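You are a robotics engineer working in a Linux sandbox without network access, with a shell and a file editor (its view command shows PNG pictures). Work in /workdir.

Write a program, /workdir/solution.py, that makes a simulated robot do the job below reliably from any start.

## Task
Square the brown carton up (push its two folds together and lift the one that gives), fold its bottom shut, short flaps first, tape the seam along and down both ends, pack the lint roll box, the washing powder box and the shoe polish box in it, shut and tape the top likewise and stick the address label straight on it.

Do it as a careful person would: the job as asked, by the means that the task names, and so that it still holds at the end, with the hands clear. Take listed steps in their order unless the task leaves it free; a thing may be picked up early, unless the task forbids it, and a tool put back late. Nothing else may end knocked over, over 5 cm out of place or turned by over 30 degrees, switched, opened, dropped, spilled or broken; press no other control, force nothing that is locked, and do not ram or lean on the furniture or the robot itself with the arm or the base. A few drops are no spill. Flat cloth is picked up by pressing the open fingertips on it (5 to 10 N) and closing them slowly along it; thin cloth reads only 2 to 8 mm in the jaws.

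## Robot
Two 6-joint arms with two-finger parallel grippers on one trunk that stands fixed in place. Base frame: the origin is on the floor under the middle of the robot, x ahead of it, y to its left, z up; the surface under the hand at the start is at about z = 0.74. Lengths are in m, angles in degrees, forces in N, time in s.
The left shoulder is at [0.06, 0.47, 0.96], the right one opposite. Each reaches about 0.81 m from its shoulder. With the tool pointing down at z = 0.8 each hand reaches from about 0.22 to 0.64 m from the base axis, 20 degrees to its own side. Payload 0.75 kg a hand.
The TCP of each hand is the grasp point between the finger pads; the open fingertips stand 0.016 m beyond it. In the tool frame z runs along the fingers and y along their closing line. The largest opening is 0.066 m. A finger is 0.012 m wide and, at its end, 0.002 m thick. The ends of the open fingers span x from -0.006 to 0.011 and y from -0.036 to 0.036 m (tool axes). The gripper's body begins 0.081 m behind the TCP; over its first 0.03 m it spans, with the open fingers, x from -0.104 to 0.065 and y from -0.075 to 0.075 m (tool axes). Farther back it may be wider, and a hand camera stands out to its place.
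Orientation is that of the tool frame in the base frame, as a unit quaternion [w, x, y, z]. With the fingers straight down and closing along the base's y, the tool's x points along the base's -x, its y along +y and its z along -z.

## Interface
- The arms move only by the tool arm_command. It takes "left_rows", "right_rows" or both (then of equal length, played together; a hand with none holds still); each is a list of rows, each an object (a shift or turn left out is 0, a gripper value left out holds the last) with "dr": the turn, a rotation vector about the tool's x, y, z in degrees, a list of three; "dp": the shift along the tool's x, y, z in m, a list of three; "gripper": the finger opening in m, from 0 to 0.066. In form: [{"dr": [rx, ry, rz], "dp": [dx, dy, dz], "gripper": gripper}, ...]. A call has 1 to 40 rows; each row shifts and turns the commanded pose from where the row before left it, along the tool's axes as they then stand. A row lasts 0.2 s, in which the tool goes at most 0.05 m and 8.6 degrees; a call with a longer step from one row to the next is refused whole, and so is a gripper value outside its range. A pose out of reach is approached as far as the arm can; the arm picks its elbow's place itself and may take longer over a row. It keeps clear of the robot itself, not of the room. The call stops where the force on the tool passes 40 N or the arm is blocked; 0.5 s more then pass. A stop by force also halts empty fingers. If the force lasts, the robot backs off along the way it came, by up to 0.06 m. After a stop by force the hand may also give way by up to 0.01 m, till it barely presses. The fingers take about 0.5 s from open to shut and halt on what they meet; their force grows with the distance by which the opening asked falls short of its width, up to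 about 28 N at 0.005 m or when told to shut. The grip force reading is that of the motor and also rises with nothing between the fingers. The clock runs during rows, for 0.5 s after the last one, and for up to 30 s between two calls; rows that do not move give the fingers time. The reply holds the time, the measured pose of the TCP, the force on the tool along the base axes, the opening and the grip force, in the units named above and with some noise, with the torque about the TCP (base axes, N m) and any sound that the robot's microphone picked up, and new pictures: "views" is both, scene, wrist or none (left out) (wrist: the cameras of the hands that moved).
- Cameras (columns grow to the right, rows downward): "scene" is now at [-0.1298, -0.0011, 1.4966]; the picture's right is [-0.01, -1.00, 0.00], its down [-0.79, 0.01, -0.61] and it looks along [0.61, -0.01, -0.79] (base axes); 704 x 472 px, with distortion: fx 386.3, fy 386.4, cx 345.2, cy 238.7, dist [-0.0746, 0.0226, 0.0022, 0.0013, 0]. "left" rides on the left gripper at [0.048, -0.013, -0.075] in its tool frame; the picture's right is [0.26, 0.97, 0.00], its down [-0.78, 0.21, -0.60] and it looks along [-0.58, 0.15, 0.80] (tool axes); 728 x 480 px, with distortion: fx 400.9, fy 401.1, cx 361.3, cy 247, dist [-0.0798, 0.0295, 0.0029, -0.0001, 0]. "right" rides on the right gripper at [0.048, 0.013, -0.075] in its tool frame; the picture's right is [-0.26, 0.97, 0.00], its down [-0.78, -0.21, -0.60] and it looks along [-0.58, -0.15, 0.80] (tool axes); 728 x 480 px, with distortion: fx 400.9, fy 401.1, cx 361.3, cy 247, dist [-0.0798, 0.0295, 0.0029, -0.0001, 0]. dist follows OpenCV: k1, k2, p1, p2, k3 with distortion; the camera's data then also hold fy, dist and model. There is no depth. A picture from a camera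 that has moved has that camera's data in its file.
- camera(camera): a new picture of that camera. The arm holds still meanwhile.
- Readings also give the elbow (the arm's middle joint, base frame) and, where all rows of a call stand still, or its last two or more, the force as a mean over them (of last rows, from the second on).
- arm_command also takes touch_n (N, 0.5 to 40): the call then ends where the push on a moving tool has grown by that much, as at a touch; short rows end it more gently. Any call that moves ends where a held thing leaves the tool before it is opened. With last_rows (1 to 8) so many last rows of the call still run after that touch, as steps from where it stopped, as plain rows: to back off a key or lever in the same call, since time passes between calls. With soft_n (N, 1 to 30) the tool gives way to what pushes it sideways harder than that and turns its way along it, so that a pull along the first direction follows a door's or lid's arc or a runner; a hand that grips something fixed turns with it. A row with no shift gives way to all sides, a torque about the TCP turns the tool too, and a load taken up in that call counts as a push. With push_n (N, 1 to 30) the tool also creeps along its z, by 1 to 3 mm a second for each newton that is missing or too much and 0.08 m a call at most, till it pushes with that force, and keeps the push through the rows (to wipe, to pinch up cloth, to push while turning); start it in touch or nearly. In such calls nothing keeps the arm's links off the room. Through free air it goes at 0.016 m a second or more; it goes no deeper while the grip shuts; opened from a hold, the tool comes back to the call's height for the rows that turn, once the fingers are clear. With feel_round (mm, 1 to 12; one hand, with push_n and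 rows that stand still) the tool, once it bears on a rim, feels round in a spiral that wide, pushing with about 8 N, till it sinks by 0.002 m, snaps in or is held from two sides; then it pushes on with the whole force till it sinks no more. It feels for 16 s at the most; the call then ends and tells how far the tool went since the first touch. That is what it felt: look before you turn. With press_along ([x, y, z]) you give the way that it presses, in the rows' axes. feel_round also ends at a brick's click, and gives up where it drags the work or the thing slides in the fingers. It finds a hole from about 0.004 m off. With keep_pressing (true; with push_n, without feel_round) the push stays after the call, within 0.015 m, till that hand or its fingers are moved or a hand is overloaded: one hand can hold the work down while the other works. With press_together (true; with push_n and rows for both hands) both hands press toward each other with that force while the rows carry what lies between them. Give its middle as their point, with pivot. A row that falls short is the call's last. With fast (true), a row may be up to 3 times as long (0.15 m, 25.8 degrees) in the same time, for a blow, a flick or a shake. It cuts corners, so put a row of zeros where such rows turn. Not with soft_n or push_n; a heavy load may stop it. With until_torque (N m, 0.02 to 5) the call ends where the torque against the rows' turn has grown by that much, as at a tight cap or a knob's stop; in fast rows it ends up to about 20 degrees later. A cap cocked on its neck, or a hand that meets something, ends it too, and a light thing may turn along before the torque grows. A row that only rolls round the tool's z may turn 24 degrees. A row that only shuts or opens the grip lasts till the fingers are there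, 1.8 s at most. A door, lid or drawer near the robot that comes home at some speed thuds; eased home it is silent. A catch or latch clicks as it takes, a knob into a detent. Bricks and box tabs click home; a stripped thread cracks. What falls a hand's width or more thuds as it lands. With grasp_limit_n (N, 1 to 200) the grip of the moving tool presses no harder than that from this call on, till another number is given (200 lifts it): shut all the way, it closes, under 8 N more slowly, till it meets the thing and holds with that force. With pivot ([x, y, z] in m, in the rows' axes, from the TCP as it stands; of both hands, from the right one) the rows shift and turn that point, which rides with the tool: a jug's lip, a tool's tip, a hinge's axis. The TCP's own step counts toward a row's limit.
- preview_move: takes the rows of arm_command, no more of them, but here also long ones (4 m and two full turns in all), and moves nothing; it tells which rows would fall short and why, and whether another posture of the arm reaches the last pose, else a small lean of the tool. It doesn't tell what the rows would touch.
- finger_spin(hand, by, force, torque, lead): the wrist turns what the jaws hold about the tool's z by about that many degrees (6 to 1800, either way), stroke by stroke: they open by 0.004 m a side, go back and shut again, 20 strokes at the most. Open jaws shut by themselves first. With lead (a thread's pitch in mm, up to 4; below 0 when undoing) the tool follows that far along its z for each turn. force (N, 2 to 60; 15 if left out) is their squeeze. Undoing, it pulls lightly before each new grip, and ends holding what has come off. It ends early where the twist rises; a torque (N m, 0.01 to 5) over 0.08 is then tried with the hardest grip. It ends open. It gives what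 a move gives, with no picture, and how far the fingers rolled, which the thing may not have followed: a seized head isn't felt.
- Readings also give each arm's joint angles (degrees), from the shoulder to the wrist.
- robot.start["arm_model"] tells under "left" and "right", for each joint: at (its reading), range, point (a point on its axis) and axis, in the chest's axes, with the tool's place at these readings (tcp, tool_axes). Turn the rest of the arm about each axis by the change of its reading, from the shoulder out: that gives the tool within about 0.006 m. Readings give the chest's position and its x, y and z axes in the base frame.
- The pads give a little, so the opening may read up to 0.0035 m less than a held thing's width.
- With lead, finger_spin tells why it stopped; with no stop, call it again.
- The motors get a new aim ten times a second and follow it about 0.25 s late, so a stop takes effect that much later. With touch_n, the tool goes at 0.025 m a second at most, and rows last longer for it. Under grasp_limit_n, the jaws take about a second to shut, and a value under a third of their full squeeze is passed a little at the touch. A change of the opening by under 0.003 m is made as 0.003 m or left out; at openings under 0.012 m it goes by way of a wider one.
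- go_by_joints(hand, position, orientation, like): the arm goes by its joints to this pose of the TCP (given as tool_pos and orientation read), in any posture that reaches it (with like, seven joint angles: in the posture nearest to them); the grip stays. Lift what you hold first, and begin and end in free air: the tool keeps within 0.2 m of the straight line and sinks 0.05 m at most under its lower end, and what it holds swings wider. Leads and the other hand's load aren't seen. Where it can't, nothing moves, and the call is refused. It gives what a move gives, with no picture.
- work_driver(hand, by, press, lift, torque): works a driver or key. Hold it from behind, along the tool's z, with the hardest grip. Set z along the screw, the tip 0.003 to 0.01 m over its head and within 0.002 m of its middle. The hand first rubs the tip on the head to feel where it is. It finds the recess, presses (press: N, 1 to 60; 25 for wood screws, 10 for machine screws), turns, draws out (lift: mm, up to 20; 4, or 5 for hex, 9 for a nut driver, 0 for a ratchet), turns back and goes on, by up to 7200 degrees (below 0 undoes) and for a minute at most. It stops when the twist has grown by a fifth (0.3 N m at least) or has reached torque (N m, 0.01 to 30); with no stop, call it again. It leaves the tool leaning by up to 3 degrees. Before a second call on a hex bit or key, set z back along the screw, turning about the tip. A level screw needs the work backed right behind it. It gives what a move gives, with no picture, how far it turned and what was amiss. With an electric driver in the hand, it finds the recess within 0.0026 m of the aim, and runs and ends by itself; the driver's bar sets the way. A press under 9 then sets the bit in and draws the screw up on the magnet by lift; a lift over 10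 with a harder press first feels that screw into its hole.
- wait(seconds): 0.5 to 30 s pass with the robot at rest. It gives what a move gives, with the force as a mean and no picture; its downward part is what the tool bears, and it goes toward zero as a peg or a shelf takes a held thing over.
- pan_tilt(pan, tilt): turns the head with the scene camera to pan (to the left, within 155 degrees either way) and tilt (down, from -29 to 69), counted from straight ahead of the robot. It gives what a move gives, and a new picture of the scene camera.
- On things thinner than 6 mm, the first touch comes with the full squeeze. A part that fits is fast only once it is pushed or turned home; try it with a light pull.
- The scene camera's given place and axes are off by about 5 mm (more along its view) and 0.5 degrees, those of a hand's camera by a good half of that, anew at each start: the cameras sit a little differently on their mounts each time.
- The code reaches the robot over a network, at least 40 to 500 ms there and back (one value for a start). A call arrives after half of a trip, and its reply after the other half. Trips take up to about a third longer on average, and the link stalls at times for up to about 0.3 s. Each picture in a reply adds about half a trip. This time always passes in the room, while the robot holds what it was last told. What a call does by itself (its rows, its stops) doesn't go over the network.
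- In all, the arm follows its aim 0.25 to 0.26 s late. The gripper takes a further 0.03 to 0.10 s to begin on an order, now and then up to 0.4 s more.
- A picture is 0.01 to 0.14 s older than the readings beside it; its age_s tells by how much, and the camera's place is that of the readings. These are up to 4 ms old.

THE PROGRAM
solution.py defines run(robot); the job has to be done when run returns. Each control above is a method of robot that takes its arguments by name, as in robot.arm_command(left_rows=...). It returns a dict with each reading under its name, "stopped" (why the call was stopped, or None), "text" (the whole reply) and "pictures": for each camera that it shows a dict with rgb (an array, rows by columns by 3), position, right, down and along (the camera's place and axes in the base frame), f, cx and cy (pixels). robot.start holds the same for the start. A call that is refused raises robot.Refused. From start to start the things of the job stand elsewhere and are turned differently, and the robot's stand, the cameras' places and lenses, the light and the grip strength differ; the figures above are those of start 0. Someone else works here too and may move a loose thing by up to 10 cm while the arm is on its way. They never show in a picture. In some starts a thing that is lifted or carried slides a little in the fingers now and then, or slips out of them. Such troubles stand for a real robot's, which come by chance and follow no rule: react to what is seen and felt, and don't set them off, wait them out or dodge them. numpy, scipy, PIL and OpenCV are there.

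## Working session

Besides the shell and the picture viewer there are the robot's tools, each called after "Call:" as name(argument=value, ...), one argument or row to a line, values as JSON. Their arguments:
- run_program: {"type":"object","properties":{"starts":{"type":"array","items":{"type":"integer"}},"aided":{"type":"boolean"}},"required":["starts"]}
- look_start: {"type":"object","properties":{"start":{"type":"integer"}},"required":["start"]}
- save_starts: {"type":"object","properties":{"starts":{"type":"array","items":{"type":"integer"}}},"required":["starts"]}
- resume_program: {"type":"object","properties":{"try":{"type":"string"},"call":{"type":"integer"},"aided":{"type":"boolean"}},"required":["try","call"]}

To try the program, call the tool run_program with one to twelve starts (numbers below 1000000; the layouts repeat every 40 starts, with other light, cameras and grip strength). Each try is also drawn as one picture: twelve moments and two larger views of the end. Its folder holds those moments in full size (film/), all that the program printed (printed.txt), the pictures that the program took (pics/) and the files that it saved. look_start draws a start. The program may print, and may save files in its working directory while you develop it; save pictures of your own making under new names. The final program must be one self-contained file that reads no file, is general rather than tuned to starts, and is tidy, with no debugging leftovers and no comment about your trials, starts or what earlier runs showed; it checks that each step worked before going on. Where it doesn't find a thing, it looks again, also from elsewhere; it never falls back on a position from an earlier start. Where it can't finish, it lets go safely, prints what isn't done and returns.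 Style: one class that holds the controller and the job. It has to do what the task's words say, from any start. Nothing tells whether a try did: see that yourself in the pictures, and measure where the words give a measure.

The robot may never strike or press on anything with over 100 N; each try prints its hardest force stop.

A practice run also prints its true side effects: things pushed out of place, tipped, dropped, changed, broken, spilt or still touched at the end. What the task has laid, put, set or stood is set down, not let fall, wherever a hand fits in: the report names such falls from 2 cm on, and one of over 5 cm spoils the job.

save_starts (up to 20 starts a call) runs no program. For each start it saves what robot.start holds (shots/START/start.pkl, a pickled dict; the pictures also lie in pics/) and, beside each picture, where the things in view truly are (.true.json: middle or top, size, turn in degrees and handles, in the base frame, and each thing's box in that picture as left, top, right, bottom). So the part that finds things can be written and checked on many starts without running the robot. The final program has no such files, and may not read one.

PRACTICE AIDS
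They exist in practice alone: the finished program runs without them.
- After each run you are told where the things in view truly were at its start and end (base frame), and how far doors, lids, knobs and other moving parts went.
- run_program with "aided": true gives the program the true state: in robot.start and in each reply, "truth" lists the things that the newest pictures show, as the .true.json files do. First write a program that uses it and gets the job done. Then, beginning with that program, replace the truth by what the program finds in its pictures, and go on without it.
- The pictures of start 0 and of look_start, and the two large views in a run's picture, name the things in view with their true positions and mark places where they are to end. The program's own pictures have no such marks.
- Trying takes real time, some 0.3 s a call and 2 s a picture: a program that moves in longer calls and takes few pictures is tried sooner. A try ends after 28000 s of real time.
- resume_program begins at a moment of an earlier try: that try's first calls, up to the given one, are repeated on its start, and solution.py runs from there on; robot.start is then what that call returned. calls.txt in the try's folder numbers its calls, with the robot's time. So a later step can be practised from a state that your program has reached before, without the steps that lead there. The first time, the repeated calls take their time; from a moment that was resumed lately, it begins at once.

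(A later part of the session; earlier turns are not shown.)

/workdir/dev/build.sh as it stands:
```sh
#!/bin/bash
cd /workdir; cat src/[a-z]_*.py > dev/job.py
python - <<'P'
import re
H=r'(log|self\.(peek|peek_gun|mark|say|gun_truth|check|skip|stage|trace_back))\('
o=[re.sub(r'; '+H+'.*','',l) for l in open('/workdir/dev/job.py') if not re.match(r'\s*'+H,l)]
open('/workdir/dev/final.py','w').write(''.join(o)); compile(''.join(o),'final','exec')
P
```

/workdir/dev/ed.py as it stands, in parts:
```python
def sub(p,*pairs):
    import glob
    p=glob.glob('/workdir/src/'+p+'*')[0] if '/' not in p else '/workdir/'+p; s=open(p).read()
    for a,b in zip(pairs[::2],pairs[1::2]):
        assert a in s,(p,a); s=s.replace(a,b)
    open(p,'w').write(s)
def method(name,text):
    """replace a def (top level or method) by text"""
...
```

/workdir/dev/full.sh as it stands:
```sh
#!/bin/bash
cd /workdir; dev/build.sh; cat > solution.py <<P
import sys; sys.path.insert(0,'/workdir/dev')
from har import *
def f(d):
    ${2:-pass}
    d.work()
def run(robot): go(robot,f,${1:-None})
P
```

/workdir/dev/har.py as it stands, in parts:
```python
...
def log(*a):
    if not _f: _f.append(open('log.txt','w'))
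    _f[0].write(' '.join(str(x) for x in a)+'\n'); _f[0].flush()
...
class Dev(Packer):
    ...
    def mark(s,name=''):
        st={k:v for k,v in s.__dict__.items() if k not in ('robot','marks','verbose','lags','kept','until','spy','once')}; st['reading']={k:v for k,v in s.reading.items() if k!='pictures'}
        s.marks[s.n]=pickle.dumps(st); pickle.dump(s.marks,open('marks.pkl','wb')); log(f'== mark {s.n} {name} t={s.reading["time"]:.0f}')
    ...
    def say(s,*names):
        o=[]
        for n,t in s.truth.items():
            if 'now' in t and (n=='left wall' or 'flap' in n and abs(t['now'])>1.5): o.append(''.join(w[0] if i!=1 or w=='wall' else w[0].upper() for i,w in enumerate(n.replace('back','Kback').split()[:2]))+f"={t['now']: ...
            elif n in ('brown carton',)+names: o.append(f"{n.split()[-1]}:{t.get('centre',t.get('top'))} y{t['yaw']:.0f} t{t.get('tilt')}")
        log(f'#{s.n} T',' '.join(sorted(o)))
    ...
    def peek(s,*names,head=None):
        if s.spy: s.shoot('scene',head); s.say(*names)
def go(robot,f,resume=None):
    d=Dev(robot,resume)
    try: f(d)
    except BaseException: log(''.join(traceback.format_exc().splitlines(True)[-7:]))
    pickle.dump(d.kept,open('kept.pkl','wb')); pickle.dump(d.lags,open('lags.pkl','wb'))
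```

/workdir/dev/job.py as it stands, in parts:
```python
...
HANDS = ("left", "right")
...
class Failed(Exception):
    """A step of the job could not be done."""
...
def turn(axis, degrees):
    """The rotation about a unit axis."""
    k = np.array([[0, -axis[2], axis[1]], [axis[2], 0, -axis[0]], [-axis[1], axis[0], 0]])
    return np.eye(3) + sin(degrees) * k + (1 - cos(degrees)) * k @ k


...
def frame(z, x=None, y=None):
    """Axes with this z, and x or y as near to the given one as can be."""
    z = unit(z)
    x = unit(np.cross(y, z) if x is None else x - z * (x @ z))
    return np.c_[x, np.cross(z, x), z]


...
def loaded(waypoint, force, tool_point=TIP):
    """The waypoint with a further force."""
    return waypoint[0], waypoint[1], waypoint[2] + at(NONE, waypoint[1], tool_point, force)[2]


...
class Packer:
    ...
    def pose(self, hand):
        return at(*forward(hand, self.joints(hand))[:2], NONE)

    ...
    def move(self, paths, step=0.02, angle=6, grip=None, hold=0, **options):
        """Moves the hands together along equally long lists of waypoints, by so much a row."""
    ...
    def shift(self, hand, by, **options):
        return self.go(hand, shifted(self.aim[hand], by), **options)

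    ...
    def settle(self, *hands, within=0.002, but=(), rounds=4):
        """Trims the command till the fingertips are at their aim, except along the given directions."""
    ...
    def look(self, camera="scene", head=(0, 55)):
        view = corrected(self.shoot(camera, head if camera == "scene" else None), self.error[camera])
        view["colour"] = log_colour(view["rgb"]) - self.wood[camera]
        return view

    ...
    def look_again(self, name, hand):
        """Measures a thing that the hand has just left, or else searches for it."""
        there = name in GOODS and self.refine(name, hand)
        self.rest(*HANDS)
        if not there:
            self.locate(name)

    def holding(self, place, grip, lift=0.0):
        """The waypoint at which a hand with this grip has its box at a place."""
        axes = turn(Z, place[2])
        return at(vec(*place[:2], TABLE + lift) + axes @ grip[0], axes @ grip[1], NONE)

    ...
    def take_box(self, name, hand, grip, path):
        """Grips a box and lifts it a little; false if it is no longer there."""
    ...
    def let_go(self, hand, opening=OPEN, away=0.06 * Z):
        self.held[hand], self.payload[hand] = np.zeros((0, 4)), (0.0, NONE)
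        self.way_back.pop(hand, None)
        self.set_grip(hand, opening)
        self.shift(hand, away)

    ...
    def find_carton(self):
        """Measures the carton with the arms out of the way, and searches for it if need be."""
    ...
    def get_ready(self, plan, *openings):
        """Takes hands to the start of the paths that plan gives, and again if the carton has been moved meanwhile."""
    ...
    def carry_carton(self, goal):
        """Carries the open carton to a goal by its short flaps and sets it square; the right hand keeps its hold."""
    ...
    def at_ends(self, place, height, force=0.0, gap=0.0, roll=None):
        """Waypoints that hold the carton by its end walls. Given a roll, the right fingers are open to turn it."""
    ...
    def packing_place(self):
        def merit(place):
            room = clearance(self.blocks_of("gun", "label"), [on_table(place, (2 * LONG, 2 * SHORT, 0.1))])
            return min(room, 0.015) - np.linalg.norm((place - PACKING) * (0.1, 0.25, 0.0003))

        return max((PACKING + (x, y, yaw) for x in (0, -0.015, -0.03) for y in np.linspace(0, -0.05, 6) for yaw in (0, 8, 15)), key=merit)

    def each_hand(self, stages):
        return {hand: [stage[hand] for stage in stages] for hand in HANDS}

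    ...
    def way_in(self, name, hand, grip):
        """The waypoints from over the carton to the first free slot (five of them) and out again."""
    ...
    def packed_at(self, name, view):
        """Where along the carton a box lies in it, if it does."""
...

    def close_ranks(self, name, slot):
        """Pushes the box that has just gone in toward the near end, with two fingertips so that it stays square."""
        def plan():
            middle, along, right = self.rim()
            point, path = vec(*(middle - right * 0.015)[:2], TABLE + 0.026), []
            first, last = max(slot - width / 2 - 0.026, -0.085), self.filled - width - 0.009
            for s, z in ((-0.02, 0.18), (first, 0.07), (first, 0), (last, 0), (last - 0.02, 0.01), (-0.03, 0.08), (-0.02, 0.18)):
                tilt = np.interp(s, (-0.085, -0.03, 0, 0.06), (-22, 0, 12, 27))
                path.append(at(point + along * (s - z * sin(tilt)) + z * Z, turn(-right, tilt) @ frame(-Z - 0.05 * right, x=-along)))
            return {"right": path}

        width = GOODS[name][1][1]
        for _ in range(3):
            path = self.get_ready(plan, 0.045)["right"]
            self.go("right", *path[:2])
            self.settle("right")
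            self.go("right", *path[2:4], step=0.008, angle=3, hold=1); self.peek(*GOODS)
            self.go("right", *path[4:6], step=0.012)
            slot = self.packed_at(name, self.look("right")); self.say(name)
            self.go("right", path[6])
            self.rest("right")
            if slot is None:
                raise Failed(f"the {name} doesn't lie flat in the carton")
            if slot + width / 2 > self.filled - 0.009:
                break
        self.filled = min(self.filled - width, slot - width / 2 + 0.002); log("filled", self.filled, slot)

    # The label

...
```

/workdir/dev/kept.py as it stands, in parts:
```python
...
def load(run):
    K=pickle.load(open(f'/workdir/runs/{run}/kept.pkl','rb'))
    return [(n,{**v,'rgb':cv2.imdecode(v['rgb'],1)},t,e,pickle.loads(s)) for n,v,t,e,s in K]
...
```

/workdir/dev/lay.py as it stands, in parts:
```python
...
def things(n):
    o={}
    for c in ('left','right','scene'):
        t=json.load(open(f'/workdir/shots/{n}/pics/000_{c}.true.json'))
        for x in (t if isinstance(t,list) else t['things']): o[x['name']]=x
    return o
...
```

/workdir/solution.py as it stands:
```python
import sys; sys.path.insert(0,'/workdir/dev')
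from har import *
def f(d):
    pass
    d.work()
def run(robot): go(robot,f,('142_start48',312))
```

```bash
cd /workdir && cat src/i_tape.py; cut -c1-190 runs/147_start48/log.txt | tail -60
```

```text
    # Taping

    def gun_path(self, place, swing, slip=0.0):
        """Waypoints that take the lying gun by its handle and raise it about its nose, till it has that swing in the jaws."""
        nose, last = vec(*place[:2], TABLE) + turn(Z, place[2]) @ vec(NOSE, GRIP[1], 0), (105 - swing) / 1.5

        def raised(share, side, yaw, slew):
            axes = turn(Z, place[2] + slew * share)
            return at(nose + axes @ turn(Y, last * share) @ vec(GRIP[0] + slip - NOSE, 0, GRIP[2] + 0.029), axes @ turn(Z, yaw)
                      @ turn(X, side * (1 - share)) @ turn(Y, 15 - 0.5 * last * share) @ DOWN @ turn(Z, 180), NONE)

        arcs = [[raised(share, *(way * vec(*choice))) for share in np.linspace(0, 1, 5)]
                for choice in ((0, 0, 0), (0, 0, 12), (3, 2, 14), (6, 3, 16)) for way in (1, -1)]
        back = -0.04 * heading(place[2])
        return self.easiest("right", [[shifted(arc[0], 0.08 * Z), *arc, shifted(arc[-1], 0.12 * Z + back)] for arc in arcs], 0.3)

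    def hold_gun(self, pose):
        self.gun = vec(*pose)
        origin, axes = gun_in_hand(self.gun)
        self.held["right"], self.payload["right"] = placed(GUN_SPHERES, (origin, axes)), (4.0, origin + axes @ vec(0.02, -0.01, 0))

    def dangling(self, pitch):
        """The waypoint at which the gun hangs beside the carton, in line with the seam."""
        return at(vec(0.45, -0.45, 1.1), sloping(heading(self.carton[2] - 90), pitch), NONE)

    def measure_gun(self):
        """Finds how the gun sits in the jaws; false if it isn't there."""
        place, axes, _ = self.pose("right")

        def model(p):
            origin, turned = gun_in_hand(p)
            return gun_shape(place + axes @ origin, axes @ turned)

        views = [self.look(head=(-15, 45)), self.look("left")]
        views[1]["arms"][0] = self.spheres("left", self.joints("left"), OPEN + 0.02)
        pose, quality = max((fit(views, model, (self.gun[0] + swing, 0, 0, self.gun[3], 0), (5, 3, 3, 0.008, 0.003), "gun")
                             for swing in (0, -8, 8)), key=lambda found: found[1])
        log("gun", pose, quality); self.gun_truth()
        if quality > 0.2:
            self.hold_gun(pose)
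        return quality > 0.2

    def take_gun(self):
        self.plan_swing()
        for _ in range(4):
            self.approach("right", self.gun_path(self.things["gun"], self.least_swing), 0.055)
            if self.refine("gun", "right", "scene"):
                path = self.gun_path(self.things["gun"], self.least_swing)
                if not self.trace("right", [self.aim["right"], *path], self.aim_joints["right"]):
                    self.approach("right", path)
                self.go("right", shifted(path[1], 0.04 * Z))
                self.settle("right")
                self.pinch("right", path[1:2], 15)
                self.hold_gun((self.least_swing + 3, 0, 0, *SLIP)); self.peek_gun()
                if self.go("right", *path[2:-1], step=0.015, hold=1) and self.width("right") > 0.015:
                    self.set_grip("right", 0); self.peek_gun()
                    self.go("right", path[-1])
                    self.forget("gun")
                    return self.approach("right", [self.dangling(90), self.dangling(55)])
                self.gun = None
                self.let_go("right", 0.055)
            self.rest("right")
            place = self.find_gun(self.look(head=(-20, 48)))
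            if place is not None:
                self.note("gun", place)
        raise Failed("the tape gun can't be picked up")

    def plan_swing(self):
        """The less the gun is swung in the jaws, the firmer they hold it: finds the least that lets the arm reach the whole seam."""
        for self.least_swing in range(28, 50, 3):
            self.gun = vec(self.least_swing, 0, 0, *SLIP)
            if any(self.ease("right", path) > 0.4 for path in self.trace("right", [self.rolling(*stage) for stage in SEAM])):
                break
        self.gun = None; log("least swing", self.least_swing)

    def put_gun_back(self):
        place = self.things["gun"]
        path = self.gun_path(place, self.gun[0], self.gun[3])[::-1]
        self.go("right", self.dangling(55), self.dangling(90))
        self.approach("right", path)
        self.go("right", *path[1:-1], step=0.012, hold=1); self.peek('red tape gun')
        self.let_go("right", 0.055, 0.09 * Z)
        self.note("gun", place)
        self.gun = None

    def rolling(self, s, z, lean, push=0.0, press=0.0):
        """The waypoint with the roller's axis at s along the seam and z over it, and the gun leaning back.

        A push along the seam turns the gun a little in the jaws. In the air and at the near end it is canted to spare the arm."""
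        middle, along, _ = self.rim()
        pose = self.gun + vec(0, np.interp(lean, (0, 20), (1, 0)) - 1.3 * push, 0, 0, 0)
        cant = max(0, self.least_swing - pose[0] + np.interp(lean, (-50, -33), (7, 0)) + np.interp(z, (0.015, 0.035), (0, 12)))
        origin, axes = gun_in_hand(pose)
        upright = frame(heading(self.carton[2] + 90), x=along * sin(lean) - Z * cos(lean))
        return at(middle + s * along + z * Z, upright @ turn(Y, cant) @ axes.T, origin + axes @ ROLLER, push * along - press * Z)

    def roll(self, *stages):
        """Runs the roller through stages; true if tape was heard to come off the roll."""
        self.heard.clear()
        self.go("right", *(self.rolling(*stage) for stage in stages), step=0.008, angle=3, hold=1)
        self.peek_gun()
        return "rip" in "".join(self.heard)

    def roller_lead(self):
        """How far the roller has run ahead of its aim, as it does when it loses what it bears on."""
        origin, axes = gun_in_hand(self.gun)
        roller = origin + axes @ ROLLER
        lead = self.point("right", roller) - self.aim["right"][0] - self.aim["right"][1] @ roller
        log("lead", lead @ self.rim()[1], lead[2])
        return lead

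    def steadying(self):
        """Waypoints on which the left hand holds the carton down beside the seam."""
        middle, along, right = self.rim()
        hold = at(middle + 0.04 * along - 0.055 * right, sloping(heading(self.carton[2] + 124), 42), vec(0.011, 0, 0.016), -19 * Z)
        return [shifted(hold, 0.04 * Z), shifted(hold, NONE), hold]

    def tape_far_end(self):
        """Sticks the tape's end to the far wall and rolls it up over the edge."""
        wall, along = -LONG - ROLLER_RADIUS, self.rim()[1]
        self.roll((-0.16, TAIL, 18))
        self.settle("right")
        for push in (4.8, 5.4, 6.6):
            self.roll((wall - 0.005, TAIL, 18), (wall, TAIL, 18, push))
            wall += np.clip(self.roller_lead() @ along, -0.008, 0.008)
            if self.roll((wall, TAIL, 18, push), (wall, -0.016, 18, push), (wall, -0.009, 18, 3.6)):
                break
        else:
            raise Failed("the tape doesn't take on the far end")
        on_wall = self.roller_lead()
        for z in (0.006, 0.012, 0.018, 0.024):
            self.roll((wall, z, 18, 3.2))
            if (self.roller_lead() - on_wall) @ along > 0.013:
                break
        for s, rise in ((-0.088, 0.01), (-0.08, 0.016), (-0.072, 0.024)):
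            self.roll((s - 0.006, z + rise, 18), (s, ON_TOP, 18, 0.5, 1), (s, ON_TOP, 18, 0.5, 8))
            lead = self.roller_lead()
            if min(lead @ along, lead[2]) > -0.01:
                return
            self.roll((wall, z + rise, 18))
        raise Failed("the roller doesn't get onto the carton")

    def tape_near_end(self):
        """Rolls the tape over the near edge and down the wall, and tips the gun so that its blade cuts it."""
        wall, sink = LONG + ROLLER_RADIUS, np.clip(self.roller_lead()[2], -0.012, 0.006)
        below, tail = sink - 0.018, sink + TAIL
        for s in wall + np.arange(-3, 4) * 0.008:
            self.roll((s, ON_TOP + sink, -45, 0, 6))
            if self.roller_lead()[2] < -0.007:
                break
        lean = next((lean for lean in (-67, -65, -63, -61) if any(self.room("right", path, ignore=["carton"]).min() > 0.01 for path in self.trace(
            "right", [self.rolling(s + 0.018, below, lean), self.rolling(wall, tail, lean, -4.8)]))), -59)
        self.roll((s + 0.018, sink - 0.006, -50), (s + 0.018, below, lean))
        self.settle("right", but=[self.rim()[1]], rounds=2)
        self.roll((wall, below, lean, -4.8))
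        self.roll((wall, tail, lean, -4.8))
        self.roll((wall + 0.05, tail + 0.006, -32))
        self.go("right", *(self.rolling(*stage) for stage in ((wall + 0.05, 0.04, -32), (0, 0.07, 0), (-0.17, 0.04, 5))))

    def lay_tape(self):
        """Lays one strip up the far end, along the seam and down the near end."""
        self.carton_stayed(0.03)
        self.go("right", self.dangling(55), self.rolling(-0.16, 0.035, 15), hold=2)
        if not self.measure_gun():
            raise Failed("the tape gun is not in the hand")
        self.tape_far_end()
        self.roll((-0.035, ON_TOP, 18, 0.5, 8.5)); self.mark("half")
        self.lift_off("left", 0.04)
        path = self.steadying()
        self.approach("left", path, 0)
        self.go("left", *path[1:], step=0.008)
        self.roll((0, ON_TOP, 4, 0.5, 8.5), (0.04, ON_TOP, -13, 0.5, 8), (0.065, ON_TOP, -26, 0.5, 7.5)); self.mark("edge")
        self.tape_near_end()
        self.lift_off("left")

    def tape_share(self, view, first, last, offsets):
        """The share of a line along the seam or down an end where tape shows, against the bare card on both sides."""
        right = self.rim()[2]

        def tint(offset):
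            return sample(view["colour"], project(view, np.linspace(first, last, 20) + offset * right))[:, :2].sum(1)

        return np.mean(np.max([tint(offset) for offset in offsets], 0) - np.median([tint(-0.058), tint(0.058)]) > 0.18)

    def taped(self):
        """Whether the flaps stay shut and tape shows all along the seam and down both ends."""
        self.rest(*HANDS)
        view, fits = self.look(), []
        for angle in (90, 50):
            self.carton[6:] = angle
            fits.append(self.fit_carton(view, search=not fits or fits[0][1] < 0.25))
        self.carton = best_fit(fits, -1)
        self.find_carton()
        if self.carton[6] < 90:
            return False
        (middle, along, _), near, out = self.rim(), self.look(), heading(self.carton[2] + 165)
        self.approach("right", [at(middle - LONG * along + 0.1 * out + 0.01 * Z, frame(-0.2 * out - Z, x=out))], OPEN)
        shares = [self.tape_share(near, middle - 0.104 * along, middle + 0.104 * along, [offset]) for offset in (-0.005, 0.005)]
        shares += [self.tape_share(view, edge - 0.008 * Z, edge - 0.036 * Z, (-0.015, 0, 0.015))
                   for view, edge in ((near, middle + LONG * along), (self.look("right"), middle - LONG * along))]
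        log("tape", np.array(shares))
        return min(shares) > 0.85

    def tape(self):
        for attempt in range(3):
            if attempt:
                if np.any(np.abs(self.carton[:3] - self.shutting_place()) > (0.025, 0.025, 6)):
                    self.lift_across(self.shutting_place())
                    self.find_carton()
                self.hold_shut()
            self.take_gun(); self.mark("ready")
            self.lay_tape()
            self.put_gun_back()
            if self.taped():
                return
        raise Failed("the tape doesn't cover the seam and both ends")
carton [  0.334  -0.     89.585  -0.057   0.      0.      0.    -46.   ] 0.27409338355606244
#440 T KB=90 carton:[0.409, 0.003, 0.792] y-90 t90 fB=90 fT=-42 lB=90 lT=-2 lw=89 rB=92
== mark 440 splayed t=823
refine lint roll box [  0.629   0.277 -46.577] [ 0.003 -0.002  0.151] 0.7392469428303402
== mark 454 held t=843
stayed [  0.334  -0.     89.353   0.406   0.      0.      0.    -46.   ] 0.26513846936105645
#459 T KB=90 carton:[0.409, 0.003, 0.792] y-90 t90 fB=90 fT=-42 lB=90 lT=-2 lw=89 rB=92
#463 T KB=90 box:[0.349, 0.04, 0.776] y-90 t10 carton:[0.409, 0.003, 0.792] y-90 t90 fB=90 fT=-42 lB=90 lT=-2 lw=89 rB=92
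packed [ 0.35   0.041 -0.187] 0.3376539540927469
#467 T KB=90 box:[0.349, 0.044, 0.771] y-90 t0 carton:[0.409, 0.003, 0.792] y-90 t90 fB=90 fT=-42 lB=90 lT=-2 lw=89 rB=92
stayed [  0.334  -0.     89.598   0.151   0.      0.      0.    -46.   ] 0.247656022875756
#474 T KB=90 carton:[0.409, 0.003, 0.792] y-90 t90 fB=90 fT=-42 lB=90 lT=-2 lw=89 rB=92
#478 T KB=90 box:[0.352, 0.086, 0.771] y-91 t0 box:[0.623, -0.125, 0.76] y132 t0 box:[0.661, -0.253, 0.758] y29 t0 carton:[0.414, 0.008, 0.792] y-89 t90 fB=90 fT=-42 lB=90 lT=-2 lw=89 rB=92
packed [ 0.355  0.081 -2.442] 0.5670656391896468
#480 T KB=90 box:[0.352, 0.086, 0.771] y-91 t0 carton:[0.414, 0.008, 0.792] y-89 t90 fB=90 fT=-42 lB=90 lT=-2 lw=89 rB=92
filled 0.05956573728500646 0.08106573728500646
== mark 483 pack t=897
refine washing powder box [ 0.62  -0.133 41.523] [-0.004 -0.003  2.504] 0.5859213750802932
carried washing powder box [ 0.56  -0.14  58.397]
#500 T KB=90 box:[0.563, -0.131, 0.76] y148 t0 carton:[0.414, 0.008, 0.792] y-89 t90 fB=90 fT=-42 lB=90 lT=-2 lw=89 rB=92
refine washing powder box [ 0.56  -0.139 57.784] [ 0.     0.001 -0.614] 0.5788628855731724
== mark 503 pack t=926
refine washing powder box [ 0.561 -0.138 57.581] [ 0.001  0.001 -0.203] 0.5727155396971189
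== mark 514 held t=942
stayed [  0.34    0.002  91.149  -0.475   0.      0.      0.    -46.   ] 0.2425339320527862
#519 T KB=90 carton:[0.414, 0.008, 0.792] y-89 t90 fB=90 fT=-42 lB=90 lT=-2 lw=89 rB=92
#524 T KB=90 box:[0.357, 0.025, 0.767] y92 t1 carton:[0.414, 0.009, 0.792] y-89 t90 fB=90 fT=-42 lB=90 lT=-2 lw=89 rB=92
packed [0.357 0.024 0.957] 0.5197682938531916
#528 T KB=90 box:[0.357, 0.027, 0.766] y92 t4 carton:[0.414, 0.014, 0.792] y-89 t90 fB=90 fT=-42 lB=90 lT=-2 lw=89 rB=92
stayed [  0.34    0.009  90.527   0.002   0.      0.      0.    -46.   ] 0.2556565827943468
#535 T KB=90 carton:[0.414, 0.014, 0.792] y-89 t90 fB=90 fT=-42 lB=90 lT=-2 lw=89 rB=92
#542 T KB=90 box:[0.358, 0.117, 0.771] y-90 t0 box:[0.359, 0.046, 0.766] y91 t4 box:[0.661, -0.253, 0.758] y29 t0 carton:[0.416, 0.031, 0.792] y-90 t90 fB=90 fT=-42 lB=90 lT=-2 lw=89 rB=92
packed [0.361 0.061 2.887] 0.31553149581393863
#544 T KB=90 box:[0.359, 0.046, 0.766] y91 t4 carton:[0.416, 0.031, 0.792] y-90 t90 fB=90 fT=-42 lB=90 lT=-2 lw=89 rB=92
filled 0.007565737285006466 0.05203595814961544
== mark 547 pack t=998
refine shoe polish box [  0.66   -0.26  117.654] [-0.001 -0.001 -2.108] 0.30256172895626493
slid shoe polish box [  0.661  -0.26  119.763] [  0.593  -0.241 119.763]
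#559 T KB=90 box:[0.594, -0.234, 0.758] y29 t0 carton:[0.416, 0.031, 0.792] y-90 t90 fB=90 fT=-42 lB=90 lT=-2 lw=89 rB=92
refine shoe polish box [  0.591  -0.238 118.425] [-0.002  0.003 -1.337] 0.2692882416015137
== mark 563 pack t=1023
refine shoe polish box [  0.595  -0.242 118.159] [ 0.004 -0.004 -0.267] 0.6787895883699416
== mark 575 held t=1040
stayed [  0.342   0.027  89.023  -0.111   0.      0.      0.    -46.   ] 0.26163385046281423
#580 T KB=90 carton:[0.416, 0.031, 0.792] y-90 t90 fB=90 fT=-42 lB=90 lT=-2 lw=89 rB=92
carton [  0.342   0.028  89.15    0.32    0.      0.      0.    -46.   ] 0.26531847234851746
#583 T KB=90 carton:[0.416, 0.031, 0.792] y-90 t90 fB=90 fT=-42 lB=90 lT=-2 lw=89 rB=92
stayed [  0.342   0.027  88.824  -0.133   0.      0.      0.    -46.   ] 0.25455826809328186
#586 T KB=90 carton:[0.416, 0.031, 0.792] y-90 t90 fB=90 fT=-42 lB=90 lT=-2 lw=89 rB=92
#591 T KB=90 box:[0.364, 0.008, 0.782] y-91 t2 carton:[0.422, 0.047, 0.792] y-90 t90 fB=90 fT=-42 lB=90 lT=-2 lw=89 rB=92
packed [ 0.364  0.002 -2.282] 0.35465081225690603
#595 T KB=90 box:[0.362, 0.004, 0.765] y-91 t0 carton:[0.421, 0.046, 0.792] y-91 t90 fB=90 fT=-42 lB=90 lT=-2 lw=89 rB=90
stayed [  0.347   0.042  89.32   -0.134   0.      0.      0.    -46.   ] 0.2601439853252366
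#602 T KB=90 carton:[0.421, 0.046, 0.792] y-91 t90 fB=90 fT=-42 lB=90 lT=-2 lw=89 rB=90
carton [  0.346   0.043  88.699   0.379   0.      0.      0.    -46.   ] 0.27446094875715826
#605 T KB=90 carton:[0.421, 0.046, 0.792] y-91 t90 fB=90 fT=-42 lB=90 lT=-2 lw=89 rB=90
Stopped: the right arm can't reach its work. Not done: pack the boxes, fold the top, tape the top, stick the label on
approach < get_ready < close_ranks < pack_box < advance < pack < fill < work
#606 T KB=90 box:[0.362, 0.004, 0.765] y-91 t0 box:[0.363, 0.131, 0.771] y-90 t0 box:[0.364, 0.064, 0.766] y90 t5 carton:[0.421, 0.046, 0.792] y-91 t90 fB=90 fT=-42 gun:[0.413, -0.399, 0.769
== mark 606 FAILED t=1097
```

```bash
cd /workdir && grep -l "left the tool" runs/*/log.txt runs/*/calls.txt 2>/dev/null | head -30; grep -h -B2 -A3 "left the tool" runs/1[3-4]*/log.txt | cut -c1-230 | head -60; grep -n -i "shoe" runs/142_start41/log.txt | cut -c1-200 | tail; ls runs/142_start41
```

```text
runs/125_start0/log.txt
runs/132_start36/log.txt
runs/132_start7/log.txt
runs/135_start44/log.txt
runs/142_start45/log.txt
refine gun [ 0.45  -0.355  4.972] [ 0.002 -0.002  0.402] 0.43115870339836476
pinch 0.0223
#259 r [ 0.402 -0.356  0.843] e[ 35  10 210] F[2 1 0] w0.000 q[  18   16  110    1   61 -160] stopped in row 7 (right hand): the held thing left the tool; the commanded pose is now the measured one
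gun [43.349  0.668 -0.218 -0.03  -0.   ] 0.06495255447482975
#270 T gun sw -33.0 play -38.1 grip [ 0.215 -0.07  -0.428] roller s,t,z [-0.244  0.01  -0.157] lean -38 C [ 0.386 -0.101] -38.0 90 w0.0 e [ 1  0 -9]
Stopped: the tape gun is not in the hand. Not done: tape the bottom, turn it over, pack the boxes, fold the top, tape the top, stick the label on
--
gun [49.472  2.715 -1.293 -0.016 -0.006] 0.3088639226707787
#401 T gun sw 48.0 play 0.5 grip [-0.014 -0.006 -0.008] roller s,t,z [-0.061  0.001 -0.007] lean 17 C [ 0.309 -0.123] -29.0 90 w0.0219 e [-4  3 14]
#404 l [ 0.179 -0.06   0.981] e[ 85  11 -16] F[-1  5 -2] w0.000 q[ 83  21  79 -18  58  46] stopped in row 4 (left hand): the held thing left the tool; the commanded pose is now the measured one
#408 r [ 0.261 -0.065  1.122] e[-136   69  -17] F[1 0 4] w0.024 q[ 83  -5  98 -52  62  28] stopped in row 40 (right hand): the arm was blocked (hand on something outside); the commanded pose is now the measured one
#409 T gun sw 31.3 play -4.0 grip [-0.028 -0.006 -0.014] roller s,t,z [-0.091  0.008  0.013] lean -41 C [ 0.298 -0.069] -19.0 91 w0.0243 e [0 0 0]
== mark 409 edge t=878
--
#425 T gun sw 44.3 play -4.8 grip [-0.038 -0.    -0.018] roller s,t,z [0.031 0.03  0.05 ] lean -51 C [ 0.317 -0.091] -62.0 89 w0.0199 e [ -4  -5 -31]
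#427 T gun sw 45.5 play -10.9 grip [-0.036 -0.008 -0.02 ] roller s,t,z [0.052 0.031 0.02 ] lean -42 C [ 0.319 -0.094] -55.0 89 w0.0249 e [ -7  -2 -24]
#433 r [ 0.399 -0.498  0.932] e[ -91   20 -176] F[-1 -1  0] w0.000 q[ -6  -2 114   2  64 152] stopped in row 14 (right hand): the held thing left the tool; the commanded pose is now the measured one
#434 T KB=52 carton:[0.436, -0.068, 0.866] y30 t90 fB=-20 gun:[0.361, -0.437, 0.769] y-85 t0 lB=85 lw=87 rB=104
carton [  0.396   0.003 209.246   0.275  90.     90.     90.     90.   ] 0.018549808676170256 0.28835118197105597
#441 T KB=52 carton:[0.436, -0.068, 0.866] y30 t90 fB=-20 lB=85 lw=87 rB=104
--
#471 T gun sw 51.8 play 0.2 grip [-0.017  0.001 -0.003] roller s,t,z [-0.208  0.212 -0.023] lean 0 C [ 0.38 -0.15] -39.0 90 w0.022 N11 e [ 0 -1 -3]
#473 T gun sw 52.2 play -0.2 grip [-0.017  0.001 -0.003] roller s,t,z [-0.208  0.206 -0.025] lean 0 C [ 0.38 -0.15] -39.0 90 w0.022 N10 e [ 0 -2 -2]
#475 r [ 0.491 -0.38   1.11 ] e[ 80 147  38] F[-1  0  0] w0.000 q[ -7  -6 100  48  62 -72] heard: thud stopped in row 4 (right hand): the held thing left the tool; the commanded pose is now the measured one
gun [56.339 -3.564  3.844 -0.005 -0.008] 0.1355397193756994
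#477 T gun sw -51.6 play 96.6 grip [ 0.259  0.123 -0.339] roller s,t,z [-0.321  0.183 -0.169] lean 83 C [ 0.38 -0.15] -39.0 90 w0.0 N14 e [0 0 0]
Stopped: the tape gun is not in the hand. Not done: tape the bottom
--
refine gun [ 0.361 -0.523  1.08 ] [-0.013 -0.     2.534] 0.4494797145721649
pinch 0.022
#653 r [ 0.364 -0.541  1.041] e[-2  1 -9] F[ 2 -1  2] w0.000 q[-16 -18 110   3  76 161] stopped in row 1 (right hand): the held thing left the tool; the commanded pose is now the measured one
astray [-15.568 -17.559 110.088   3.336  75.728 161.379] [  2.936   6.684  73.949   0.     99.366 -41.321]
== mark 655 ready t=1195
stayed [  0.392  -0.145 134.257   0.125  90.     90.     90.     90.   ] 0.4739096773331814
1:err gun 7,-0,-0 labe 2,0,0 flat -0,1,1 lint 4,1,0 wash 3,-1,0 shoe 3,0,-1
116:refine shoe polish box [  0.64   -0.284 166.162] [-0.    -0.002  0.876] 0.7891164090006849
calls.txt
film
film.png
kept.pkl
lags.pkl
log.txt
marks.pkl
pics
printed.txt
solution.py
```

```bash
cd /workdir && sed -n 108,135p runs/142_start41/log.txt | cut -c1-230; grep -B3 -A4 "left the tool" runs/142_start45/log.txt | cut -c1-250; sed -n 648,656p runs/142_start45/calls.txt | cut -c1-200;  grep -B3 -A4 "left the tool" runs/135_start44/log.txt | cut -c1-250; grep -B3 -A2 "left the tool" runs/125_start0/log.txt | cut -c1-250
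```

```text
== mark 409 splayed t=769
refine lint roll box [  0.592   0.22  -56.1  ] [-0.   -0.    0.52] 0.6317021573178656
== mark 422 held t=787
stayed [  0.321   0.001  89.117   1.664   0.      0.      0.    -46.   ] 0.28329480383586686
#427 T KB=90 carton:[0.395, 0.001, 0.792] y-91 t90 fB=90 fT=-44 lB=90 lT=-2 lw=88 rB=93
packed [ 0.349  0.061 -2.758] 0.27822750321061823
#438 T KB=90 box:[0.347, 0.064, 0.771] y86 t0 carton:[0.409, 0.014, 0.792] y-90 t90 fB=90 fT=-44 lB=90 lT=-2 lw=88 rB=93
== mark 441 pack t=821
refine shoe polish box [  0.64   -0.284 166.162] [-0.    -0.002  0.876] 0.7891164090006849
== mark 456 held t=840
stayed [  0.335   0.012  89.893   1.19    0.      0.      0.    -46.   ] 0.25180332226815694
#460 T KB=90 carton:[0.409, 0.014, 0.792] y-90 t90 fB=90 fT=-44 lB=90 lT=-2 lw=88 rB=93
carton [  0.335   0.013  89.788   1.458   0.      0.      0.    -46.   ] 0.2569975898562449
#463 T KB=90 carton:[0.409, 0.014, 0.792] y-90 t90 fB=90 fT=-44 lB=90 lT=-2 lw=88 rB=93
stayed [  0.335   0.013  89.698   1.568   0.      0.      0.    -46.   ] 0.25857178483773147
#466 T KB=90 carton:[0.409, 0.014, 0.792] y-90 t90 fB=90 fT=-44 lB=90 lT=-2 lw=88 rB=93
packed [ 0.362  0.032 -5.89 ] 0.53652412878772
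#474 T KB=90 box:[0.358, 0.033, 0.764] y-95 t5 carton:[0.409, 0.016, 0.792] y-90 t90 fB=90 fT=-44 lB=90 lT=-2 lw=88 rB=93
== mark 477 pack t=877
refine washing powder box [  0.635  -0.168 140.967] [-0.    -0.002 -0.265] 0.4158778344518459
slid washing powder box [  0.636  -0.166 141.232] [  0.566  -0.166 141.232]
refine washing powder box [  0.567  -0.165 140.352] [ 0.001  0.    -0.88 ] 0.3515944199451617
== mark 493 pack t=903
refine washing powder box [  0.567  -0.165 140.466] [-0.     0.001  0.114] 0.7723829078664404
== mark 501 held t=915
stayed [  0.336   0.013  89.448   1.448   0.      0.      0.    -46.   ] 0.24533508655691946
#506 T KB=90 carton:[0.409, 0.016, 0.792] y-90 t90 fB=90 fT=-44 lB=90 lT=-2 lw=88 rB=93
packed [ 0.351 -0.016  0.282] 0.30130466398998434
least swing 28
refine gun [ 0.361 -0.523  1.08 ] [-0.013 -0.     2.534] 0.4494797145721649
pinch 0.022
#653 r [ 0.364 -0.541  1.041] e[-2  1 -9] F[ 2 -1  2] w0.000 q[-16 -18 110   3  76 161] stopped in row 1 (right hand): the held thing left the tool; the commanded pose is now the measured one
astray [-15.568 -17.559 110.088   3.336  75.728 161.379] [  2.936   6.684  73.949   0.     99.366 -41.321]
== mark 655 ready t=1195
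stayed [  0.392  -0.145 134.257   0.125  90.     90.     90.     90.   ] 0.4739096773331814
#656 T KB=90 KT=90 carton:[0.445, -0.089, 0.792] y-46 t90 fB=90 fT=90 lB=90 lT=90 lw=89 rB=90 rT=96
648 1175.2 s arm_command
649 1178.2 s arm_command
650 1182.1 s arm_command
651 1183.5 s arm_command
652 1185.5 s arm_command
653 1186.7 s arm_command
654 1194.2 s arm_command
655 1195.0 s go_by_joints
656 1195.0 s camera
#469 T gun sw 82.0 play 0.1 grip [-0.01   0.     0.001] roller s,t,z [-0.209  0.128 -0.01 ] lean 0 C [ 0.38 -0.15] -39.0 90 w0.022 N10 e [0 1 0]
#471 T gun sw 51.8 play 0.2 grip [-0.017  0.001 -0.003] roller s,t,z [-0.208  0.212 -0.023] lean 0 C [ 0.38 -0.15] -39.0 90 w0.022 N11 e [ 0 -1 -3]
#473 T gun sw 52.2 play -0.2 grip [-0.017  0.001 -0.003] roller s,t,z [-0.208  0.206 -0.025] lean 0 C [ 0.38 -0.15] -39.0 90 w0.022 N10 e [ 0 -2 -2]
#475 r [ 0.491 -0.38   1.11 ] e[ 80 147  38] F[-1  0  0] w0.000 q[ -7  -6 100  48  62 -72] heard: thud stopped in row 4 (right hand): the held thing left the tool; the commanded pose is now the measured one
gun [56.339 -3.564  3.844 -0.005 -0.008] 0.1355397193756994
#477 T gun sw -51.6 play 96.6 grip [ 0.259  0.123 -0.339] roller s,t,z [-0.321  0.183 -0.169] lean 83 C [ 0.38 -0.15] -39.0 90 w0.0 N14 e [0 0 0]
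Stopped: the tape gun is not in the hand. Not done: tape the bottom
aim_gun < tape < work
#789 T gun sw 46.7 play -4.4 grip [-0.032 -0.005 -0.016] roller s,t,z [ 0.093 -0.013 -0.038] lean -28 C [ 0.307 -0.086] -47.0 90 w0.0208 e [  5  -9 -29]
#795 T KB=90 KT=51 carton:[0.363, -0.034, 0.792] y-47 t90 fB=90 fT=-28 lB=90 lT=-19 lw=90 rB=90 rT=-23
#795 T gun sw 0.7 play -0.3 grip [-0.031  0.004 -0.032] roller s,t,z [-0.367  0.12   0.003] lean -5 C [ 0.307 -0.086] -47.0 90 w0.019 e [ 3  1 -3]
#796 r [ 0.414 -0.388  0.907] e[ -53  -40 -152] F[-3 -1 -1] w0.000 q[  14    7  109   -1   65 -157] stopped in row 18 (right hand): the held thing left the tool; the commanded pose is now the measured one
#797 T KB=90 KT=51 carton:[0.363, -0.034, 0.792] y-47 t90 fB=90 fT=-28 gun:[0.575, -0.453, 0.767] y-33 t176 lB=90 lT=-19 lw=90 rB=90 rT=-23
#804 T KB=90 KT=51 carton:[0.363, -0.034, 0.792] y-47 t90 fB=90 fT=-28 lB=90 lT=-19 lw=90 rB=90 rT=-23
```

```bash
cd /workdir && cat dev/ed.py && python - <<'E'
import sys; sys.path.insert(0,'dev')
from ed import *
method('pack_box','''    def lower_in(self, name, hand, grip):
        """Sets the held box down in the first free slot, farther back if it comes to rest on its neighbour; gives the way out."""
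        for _ in range(3):
            path = self.way_in(name, hand, grip)
            if not self.go(hand, path[1], step=0.012):
                break
            self.settle(hand)
            self.go(hand, *path[2:4], step=0.008, angle=3)
            self.go(hand, loaded(path[4], -3.5 * Z), step=0.003, hold=1); self.peek(name); log("above", self.pose(hand)[0] - path[4][0])
            if self.pose(hand)[0][2] < path[4][0][2] + 0.012:
                break
            self.filled -= 0.012
        self.let_go(hand, GOODS[name][1][1] + 0.01, NONE)
        return path[5:]

    def pack_box(self, name, hand, grip):
        if self.take_box(name, hand, grip, [self.holding(self.things[name], grip, lift) for lift in (0.06, 0)]):
            self.shift(hand, 0.06 * Z); self.mark("held")
            path = self.get_ready(lambda: {hand: self.way_in(name, hand, grip)}, None)[hand]
            if self.width(hand) > 0.03:
                self.go(hand, path[0], step=0.012)
                slot = self.come_out(name, {hand: self.lower_in(name, hand, grip)})
                if slot is not None:
                    del self.things[name]
                    return self.close_ranks(name, slot)
            self.let_go(hand, away=NONE)
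        self.look_again(name, hand)

    def come_out(self, name, paths):
        """Takes the first hand out of the carton, and tells where it saw the box lie in there."""
        self.move({hand: path[:-1] for hand, path in paths.items()}, step=0.008, angle=4)
        view = self.look(next(iter(paths))); self.say(name)
        self.move({hand: path[-1:] for hand, path in paths.items()})
        self.find_carton()
        return self.packed_at(name, view)
''')
method('close_ranks','''    def close_ranks(self, name, slot):
        """Pushes a box toward the near end, with two fingertips so that it stays square, while the left hand backs the carton."""
        def plan():
            middle, along, right = self.rim()
            point, stages = vec(*(middle - right * 0.015)[:2], TABLE + 0.026), []
            first, last = max(slot - width / 2 - 0.026, -0.085), self.filled - width - 0.009
            for s, z, force in ((-0.02, 0.18, 0), (first, 0.07, 0), (first, 0, 0), (last, 0, 3), (last - 0.02, 0.01, 0),
                                (-0.03, 0.08, 0), (-0.02, 0.18, 0)):
                tilt = np.interp(s, (-0.085, -0.03, 0, 0.06), (-22, 0, 12, 27))
                axes = turn(-right, tilt) @ frame(-Z - 0.05 * right, x=-along)
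                stages.append({"right": at(point + along * (s - z * sin(tilt)) + z * Z, axes, force=force * along),
                               "left": self.at_ends(self.carton, 0.072 + z / 4, force, z / 6, 180)["left"]})
            return dict(reversed(self.each_hand(stages).items()))

        width = GOODS[name][1][1]
        for _ in range(3):
            self.centre_carton()
            paths = self.get_ready(plan, 0.045, 0)
            self.move({hand: path[:2] for hand, path in paths.items()})
            self.settle(*HANDS)
            self.move({hand: path[2:4] for hand, path in paths.items()}, step=0.008, angle=3, hold=1); self.peek(*GOODS)
            slot = self.come_out(name, {hand: path[4:] for hand, path in paths.items()})
            if slot is None:
                raise Failed(f"the {name} doesn't lie flat in the carton")
            if slot + width / 2 > self.filled - 0.007:
                break
        self.filled = min(self.filled - width, slot - width / 2 + 0.002); log("filled", self.filled, slot)
''')
sub('j_','''        self.find_carton()
        if np.any(np.abs(self.carton[:3] - self.packing_place()) > (0.012, 0.01, 5)):
            self.carry_carton(self.packing_place())
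            self.let_go("right", 0.05)
''','''        self.find_carton()
        self.centre_carton(0.01)

    def centre_carton(self, within=0.018):
        """Brings the open carton to the place for packing if it has strayed from there."""
        if np.any(np.abs(self.carton[:3] - self.packing_place()) > vec(1.2, 1, 500) * within):
            self.carry_carton(self.packing_place())
            self.let_go("right", 0.05)
            self.find_carton()
''')
E
dev/full.sh "('147_start48',440)" "d.until=8"
```

```text
def sub(p,*pairs):
    import glob
    p=glob.glob('/workdir/src/'+p+'*')[0] if '/' not in p else '/workdir/'+p; s=open(p).read()
    for a,b in zip(pairs[::2],pairs[1::2]):
        assert a in s,(p,a); s=s.replace(a,b)
    open(p,'w').write(s)
def method(name,text):
    """replace a def (top level or method) by text"""
    import glob,re
    for p in glob.glob('/workdir/src/*.py'):
        s=open(p).read(); m=re.search(r'^( *)def '+name+r'\(',s,re.M)
        if not m or len(m.group(1))>4: continue
        e=re.search(r'\n\n+(?= {0,%d}\S)'%len(m.group(1)),s[m.start():]); end=m.start()+e.start()+1 if e else len(s)
        open(p,'w').write(s[:m.start()]+text.strip('\n')+'\n'+s[end:] if text else s[:m.start()].rstrip('\n')+'\n'+s[end:]); return
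    raise KeyError(name)
```

Call:
resume_program(
  try="147_start48",
  call=414,
  aided=true,
)

```text
start 48: the program crashed; ended at 779 s after 0 calls; force stops 0; side effects: none; picture: runs/148_start48/film.png
truly, at the start (base frame, m): brown carton middle [0.401, -0.033, 0.742], turned -78.0 degrees; lint roll box middle [0.622, 0.041, 0.763], turned -81.0 degrees; brown carton inside top [0.357, -0.042, 0.818], turned -78.0 degrees; washing powder box middle [0.623, -0.125, 0.76], turned 132.0 degrees; shoe polish box middle [0.661, -0.253, 0.758], turned 29.0 degrees; address label middle [0.47, 0.205, 0.815], turned -69.0 degrees; brown carton left bottom flap middle [0.311, -0.016, 0.748], turned to 0.0 degrees (shut 90.0, open 0.0); brown carton left wall middle [0.394, 0.002, 0.748], turned to 2.0 degrees (shut 90.0, open 0.0); label feeder middle [0.494, 0.215, 0.777], turned -69.0 degrees; brown carton back bottom flap middle [0.346, -0.198, 0.751], turned to 0.0 degrees (shut 90.0, open 0.0); brown carton front bottom flap middle [0.314, -0.051, 0.742], turned to 0.0 degrees (shut 90.0, open 0.0); brown carton left top flap middle [0.477, 0.02, 0.748], turned to 0.0 degrees (shut 90.0, open 0.0); brown carton back wall middle [0.433, -0.179, 0.751], turned to 178.0 degrees (shut 90.0, open 0.0); brown carton front top flap middle [0.488, -0.014, 0.742], turned to 0.0 degrees (shut 90.0, open 0.0); red tape gun middle [0.421, -0.394, 0.769], turned 2.0 degrees; brown carton back top flap middle [0.52, -0.16, 0.751], turned to 0.0 degrees (shut 90.0, open 0.0)
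truly, at the end (base frame, m): brown carton middle [0.41, 0.004, 0.792], turned -90.0 degrees; washing powder box middle [0.623, -0.125, 0.76], turned 132.0 degrees; shoe polish box middle [0.661, -0.253, 0.758], turned 29.0 degrees; address label middle [0.47, 0.206, 0.815], turned -69.0 degrees; brown carton right top flap middle [0.333, -0.109, 0.877], turned to -0.1 degrees (shut 90.0, open 0.0); brown carton left top flap middle [0.333, 0.116, 0.877], turned to -1.9 degrees (shut 90.0, open 0.0); brown carton back top flap middle [0.257, 0.002, 0.881], turned to 1.1 degrees (shut 90.0, open 0.0); brown carton front top flap middle [0.409, 0.004, 0.881], turned to 0.6 degrees (shut 90.0, open 0.0); brown carton right wall middle [0.333, -0.109, 0.792], turned to 89.3 degrees (shut 90.0, open 0.0); brown carton left wall middle [0.333, 0.115, 0.792], turned to 89.3 degrees (shut 90.0, open 0.0); brown carton back wall middle [0.256, 0.002, 0.792], turned to 90.7 degrees (shut 90.0, open 0.0); brown carton right bottom flap middle [0.333, -0.071, 0.747], turned to 91.8 degrees (shut 90.0, open 0.0); brown carton left bottom flap middle [0.333, 0.076, 0.746], turned to 89.9 degrees (shut 90.0, open 0.0); brown carton front bottom flap middle [0.372, 0.004, 0.742], turned to 90.2 degrees (shut 90.0, open 0.0); label feeder middle [0.494, 0.215, 0.777], turned -69.0 degrees; red tape gun middle [0.413, -0.399, 0.769], turned -1.0 degrees
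truly, parts that move: brown carton left bottom flap turns from 90 (shut) to 0 (open) degrees: 0 at the start, 0 to 90 on the way, 89.9 at the end; brown carton left wall turns from 90 (shut) to 0 (open) degrees: 2 at the start, 2 to 89.3 on the way, 89.3 at the end; brown carton back bottom flap turns from 90 (shut) to 0 (open) degrees: 0 at the start, 0 to 90.3 on the way, 90.2 at the end; brown carton front bottom flap turns from 90 (shut) to 0 (open) degrees: 0 at the start, 0 to 90.3 on the way, 90.2 at the end; brown carton left top flap turns from 90 (shut) to 0 (open) degrees: 0 at the start, -15 to 0 on the way, -1.9 at the end; brown carton back wall turns from 90 (shut) to 0 (open) degrees: 178 at the start, 90.7 to 178 on the way, 90.7 at the end; brown carton front top flap turns from 90 (shut) to 0 (open) degrees: 0 at the start, 0 to 0.7 on the way, 0.6 at the end; brown carton back top flap turns from 90 (shut) to 0 (open) degrees: 0 at the start, 0 to 1.1 on the way, 1.1 at the end
Traceback (most recent call last):
  File "solution.py", line 6, in run
    def run(robot): go(robot,f,('147_start48',440))
                    ~~^^^^^^^^^^^^^^^^^^^^^^^^^^^^^
  File "/workdir/dev/har.py", line 71, in go
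    d=Dev(robot,resume)
  File "/workdir/dev/har.py", line 18, in __init__
    if 'left_tool_pos' in robot.start: assert np.abs(np.subtract(robot.start['right_tool_pos'],s.reading['right_tool_pos'])).max()<.003,'resume mismatch'
                                              ^^^^^^^^^^^^^^^^^^^^^^^^^^^^^^^^^^^^^^^^^^^^^^^^^^^^^^^^^^^^^^^^^^^^^^^^^^^^^^^^^^^^^^^^^
AssertionError: resume mismatch
```

```bash
cd /workdir && python - <<'E'
import sys; sys.path.insert(0,'dev')
from ed import *
sub('dev/har.py','''def go(robot,f,resume=None):
''','''def find_mark(st):
    for lg in sorted(glob.glob('/workdir/runs/*/log.txt'),reverse=True):
        for n,t in re.findall(r'== mark (\\d+) \\S* t=(\\d+)',open(lg).read()):
            if abs(int(t)-st['time'])<3:
                r=pickle.loads(pickle.load(open(lg[:-7]+'marks.pkl','rb'))[int(n)])['reading']
                if all(np.abs(np.subtract(st[h+'_tool_pos'],r[h+'_tool_pos'])).max()<.0007 for h in HANDS): log('resumed',lg,n); return lg.split('/')[3],int(n)
    raise KeyError('no mark')
def go(robot,f,resume=None):
    if resume is None and robot.start['time']>5: resume=find_mark(robot.start)
''')
E
dev/full.sh None "d.until=8"
```

```text
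(no output)
```

Call:
resume_program(
  try="147_start48",
  call=414,
  aided=true,
)

```text
start 48: the program ran to its end; ended at 1457 s after 417 calls; force stops 0; side effects: none; picture: runs/149_start48/film.png
truly, at the start (base frame, m): brown carton middle [0.401, -0.033, 0.742], turned -78.0 degrees; lint roll box middle [0.622, 0.041, 0.763], turned -81.0 degrees; brown carton inside top [0.357, -0.042, 0.818], turned -78.0 degrees; washing powder box middle [0.623, -0.125, 0.76], turned 132.0 degrees; shoe polish box middle [0.661, -0.253, 0.758], turned 29.0 degrees; address label middle [0.47, 0.205, 0.815], turned -69.0 degrees; brown carton left bottom flap middle [0.311, -0.016, 0.748], turned to 0.0 degrees (shut 90.0, open 0.0); brown carton left wall middle [0.394, 0.002, 0.748], turned to 2.0 degrees (shut 90.0, open 0.0); label feeder middle [0.494, 0.215, 0.777], turned -69.0 degrees; brown carton back bottom flap middle [0.346, -0.198, 0.751], turned to 0.0 degrees (shut 90.0, open 0.0); brown carton front bottom flap middle [0.314, -0.051, 0.742], turned to 0.0 degrees (shut 90.0, open 0.0); brown carton left top flap middle [0.477, 0.02, 0.748], turned to 0.0 degrees (shut 90.0, open 0.0); brown carton back wall middle [0.433, -0.179, 0.751], turned to 178.0 degrees (shut 90.0, open 0.0); brown carton front top flap middle [0.488, -0.014, 0.742], turned to 0.0 degrees (shut 90.0, open 0.0); red tape gun middle [0.421, -0.394, 0.769], turned 2.0 degrees; brown carton back top flap middle [0.52, -0.16, 0.751], turned to 0.0 degrees (shut 90.0, open 0.0)
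truly, at the end (base frame, m): brown carton middle [0.488, -0.049, 0.792], turned -64.0 degrees; lint roll box middle [0.4, 0.003, 0.771], turned -63.0 degrees; shoe polish box middle [0.443, -0.085, 0.761], turned 117.0 degrees; address label middle [0.47, 0.206, 0.815], turned -69.0 degrees; red tape gun middle [0.413, -0.399, 0.769], turned -1.0 degrees; twin castor middle [0.555, 0.558, 0.784], turned -90.0 degrees; twin castor middle [0.555, 0.482, 0.784], turned -90.0 degrees; twin castor middle [0.635, 0.558, 0.784], turned -90.0 degrees; twin castor middle [0.635, 0.482, 0.784], turned -90.0 degrees; castor block middle [0.595, 0.53, 0.753], turned -90.0 degrees
truly, parts that move: brown carton left bottom flap turns from 90 (shut) to 0 (open) degrees: 0 at the start, 0 to 89.9 on the way, 89.7 at the end; brown carton left wall turns from 90 (shut) to 0 (open) degrees: 2 at the start, 2 to 89.3 on the way, 89.3 at the end; brown carton back bottom flap turns from 90 (shut) to 0 (open) degrees: 0 at the start, 0 to 90.2 on the way, 90 at the end; brown carton front bottom flap turns from 90 (shut) to 0 (open) degrees: 0 at the start, 0 to 90.2 on the way, 90 at the end; brown carton left top flap turns from 90 (shut) to 0 (open) degrees: 0 at the start, -14.6 to 93.5 on the way, 86.6 at the end; brown carton back wall turns from 90 (shut) to 0 (open) degrees: 178 at the start, 90.7 to 178 on the way, 90.7 at the end; brown carton front top flap turns from 90 (shut) to 0 (open) degrees: 0 at the start, -86 to 90.3 on the way, 38.7 at the end; brown carton back top flap turns from 90 (shut) to 0 (open) degrees: 0 at the start, -1.5 to 90.3 on the way, 51.6 at the end
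```

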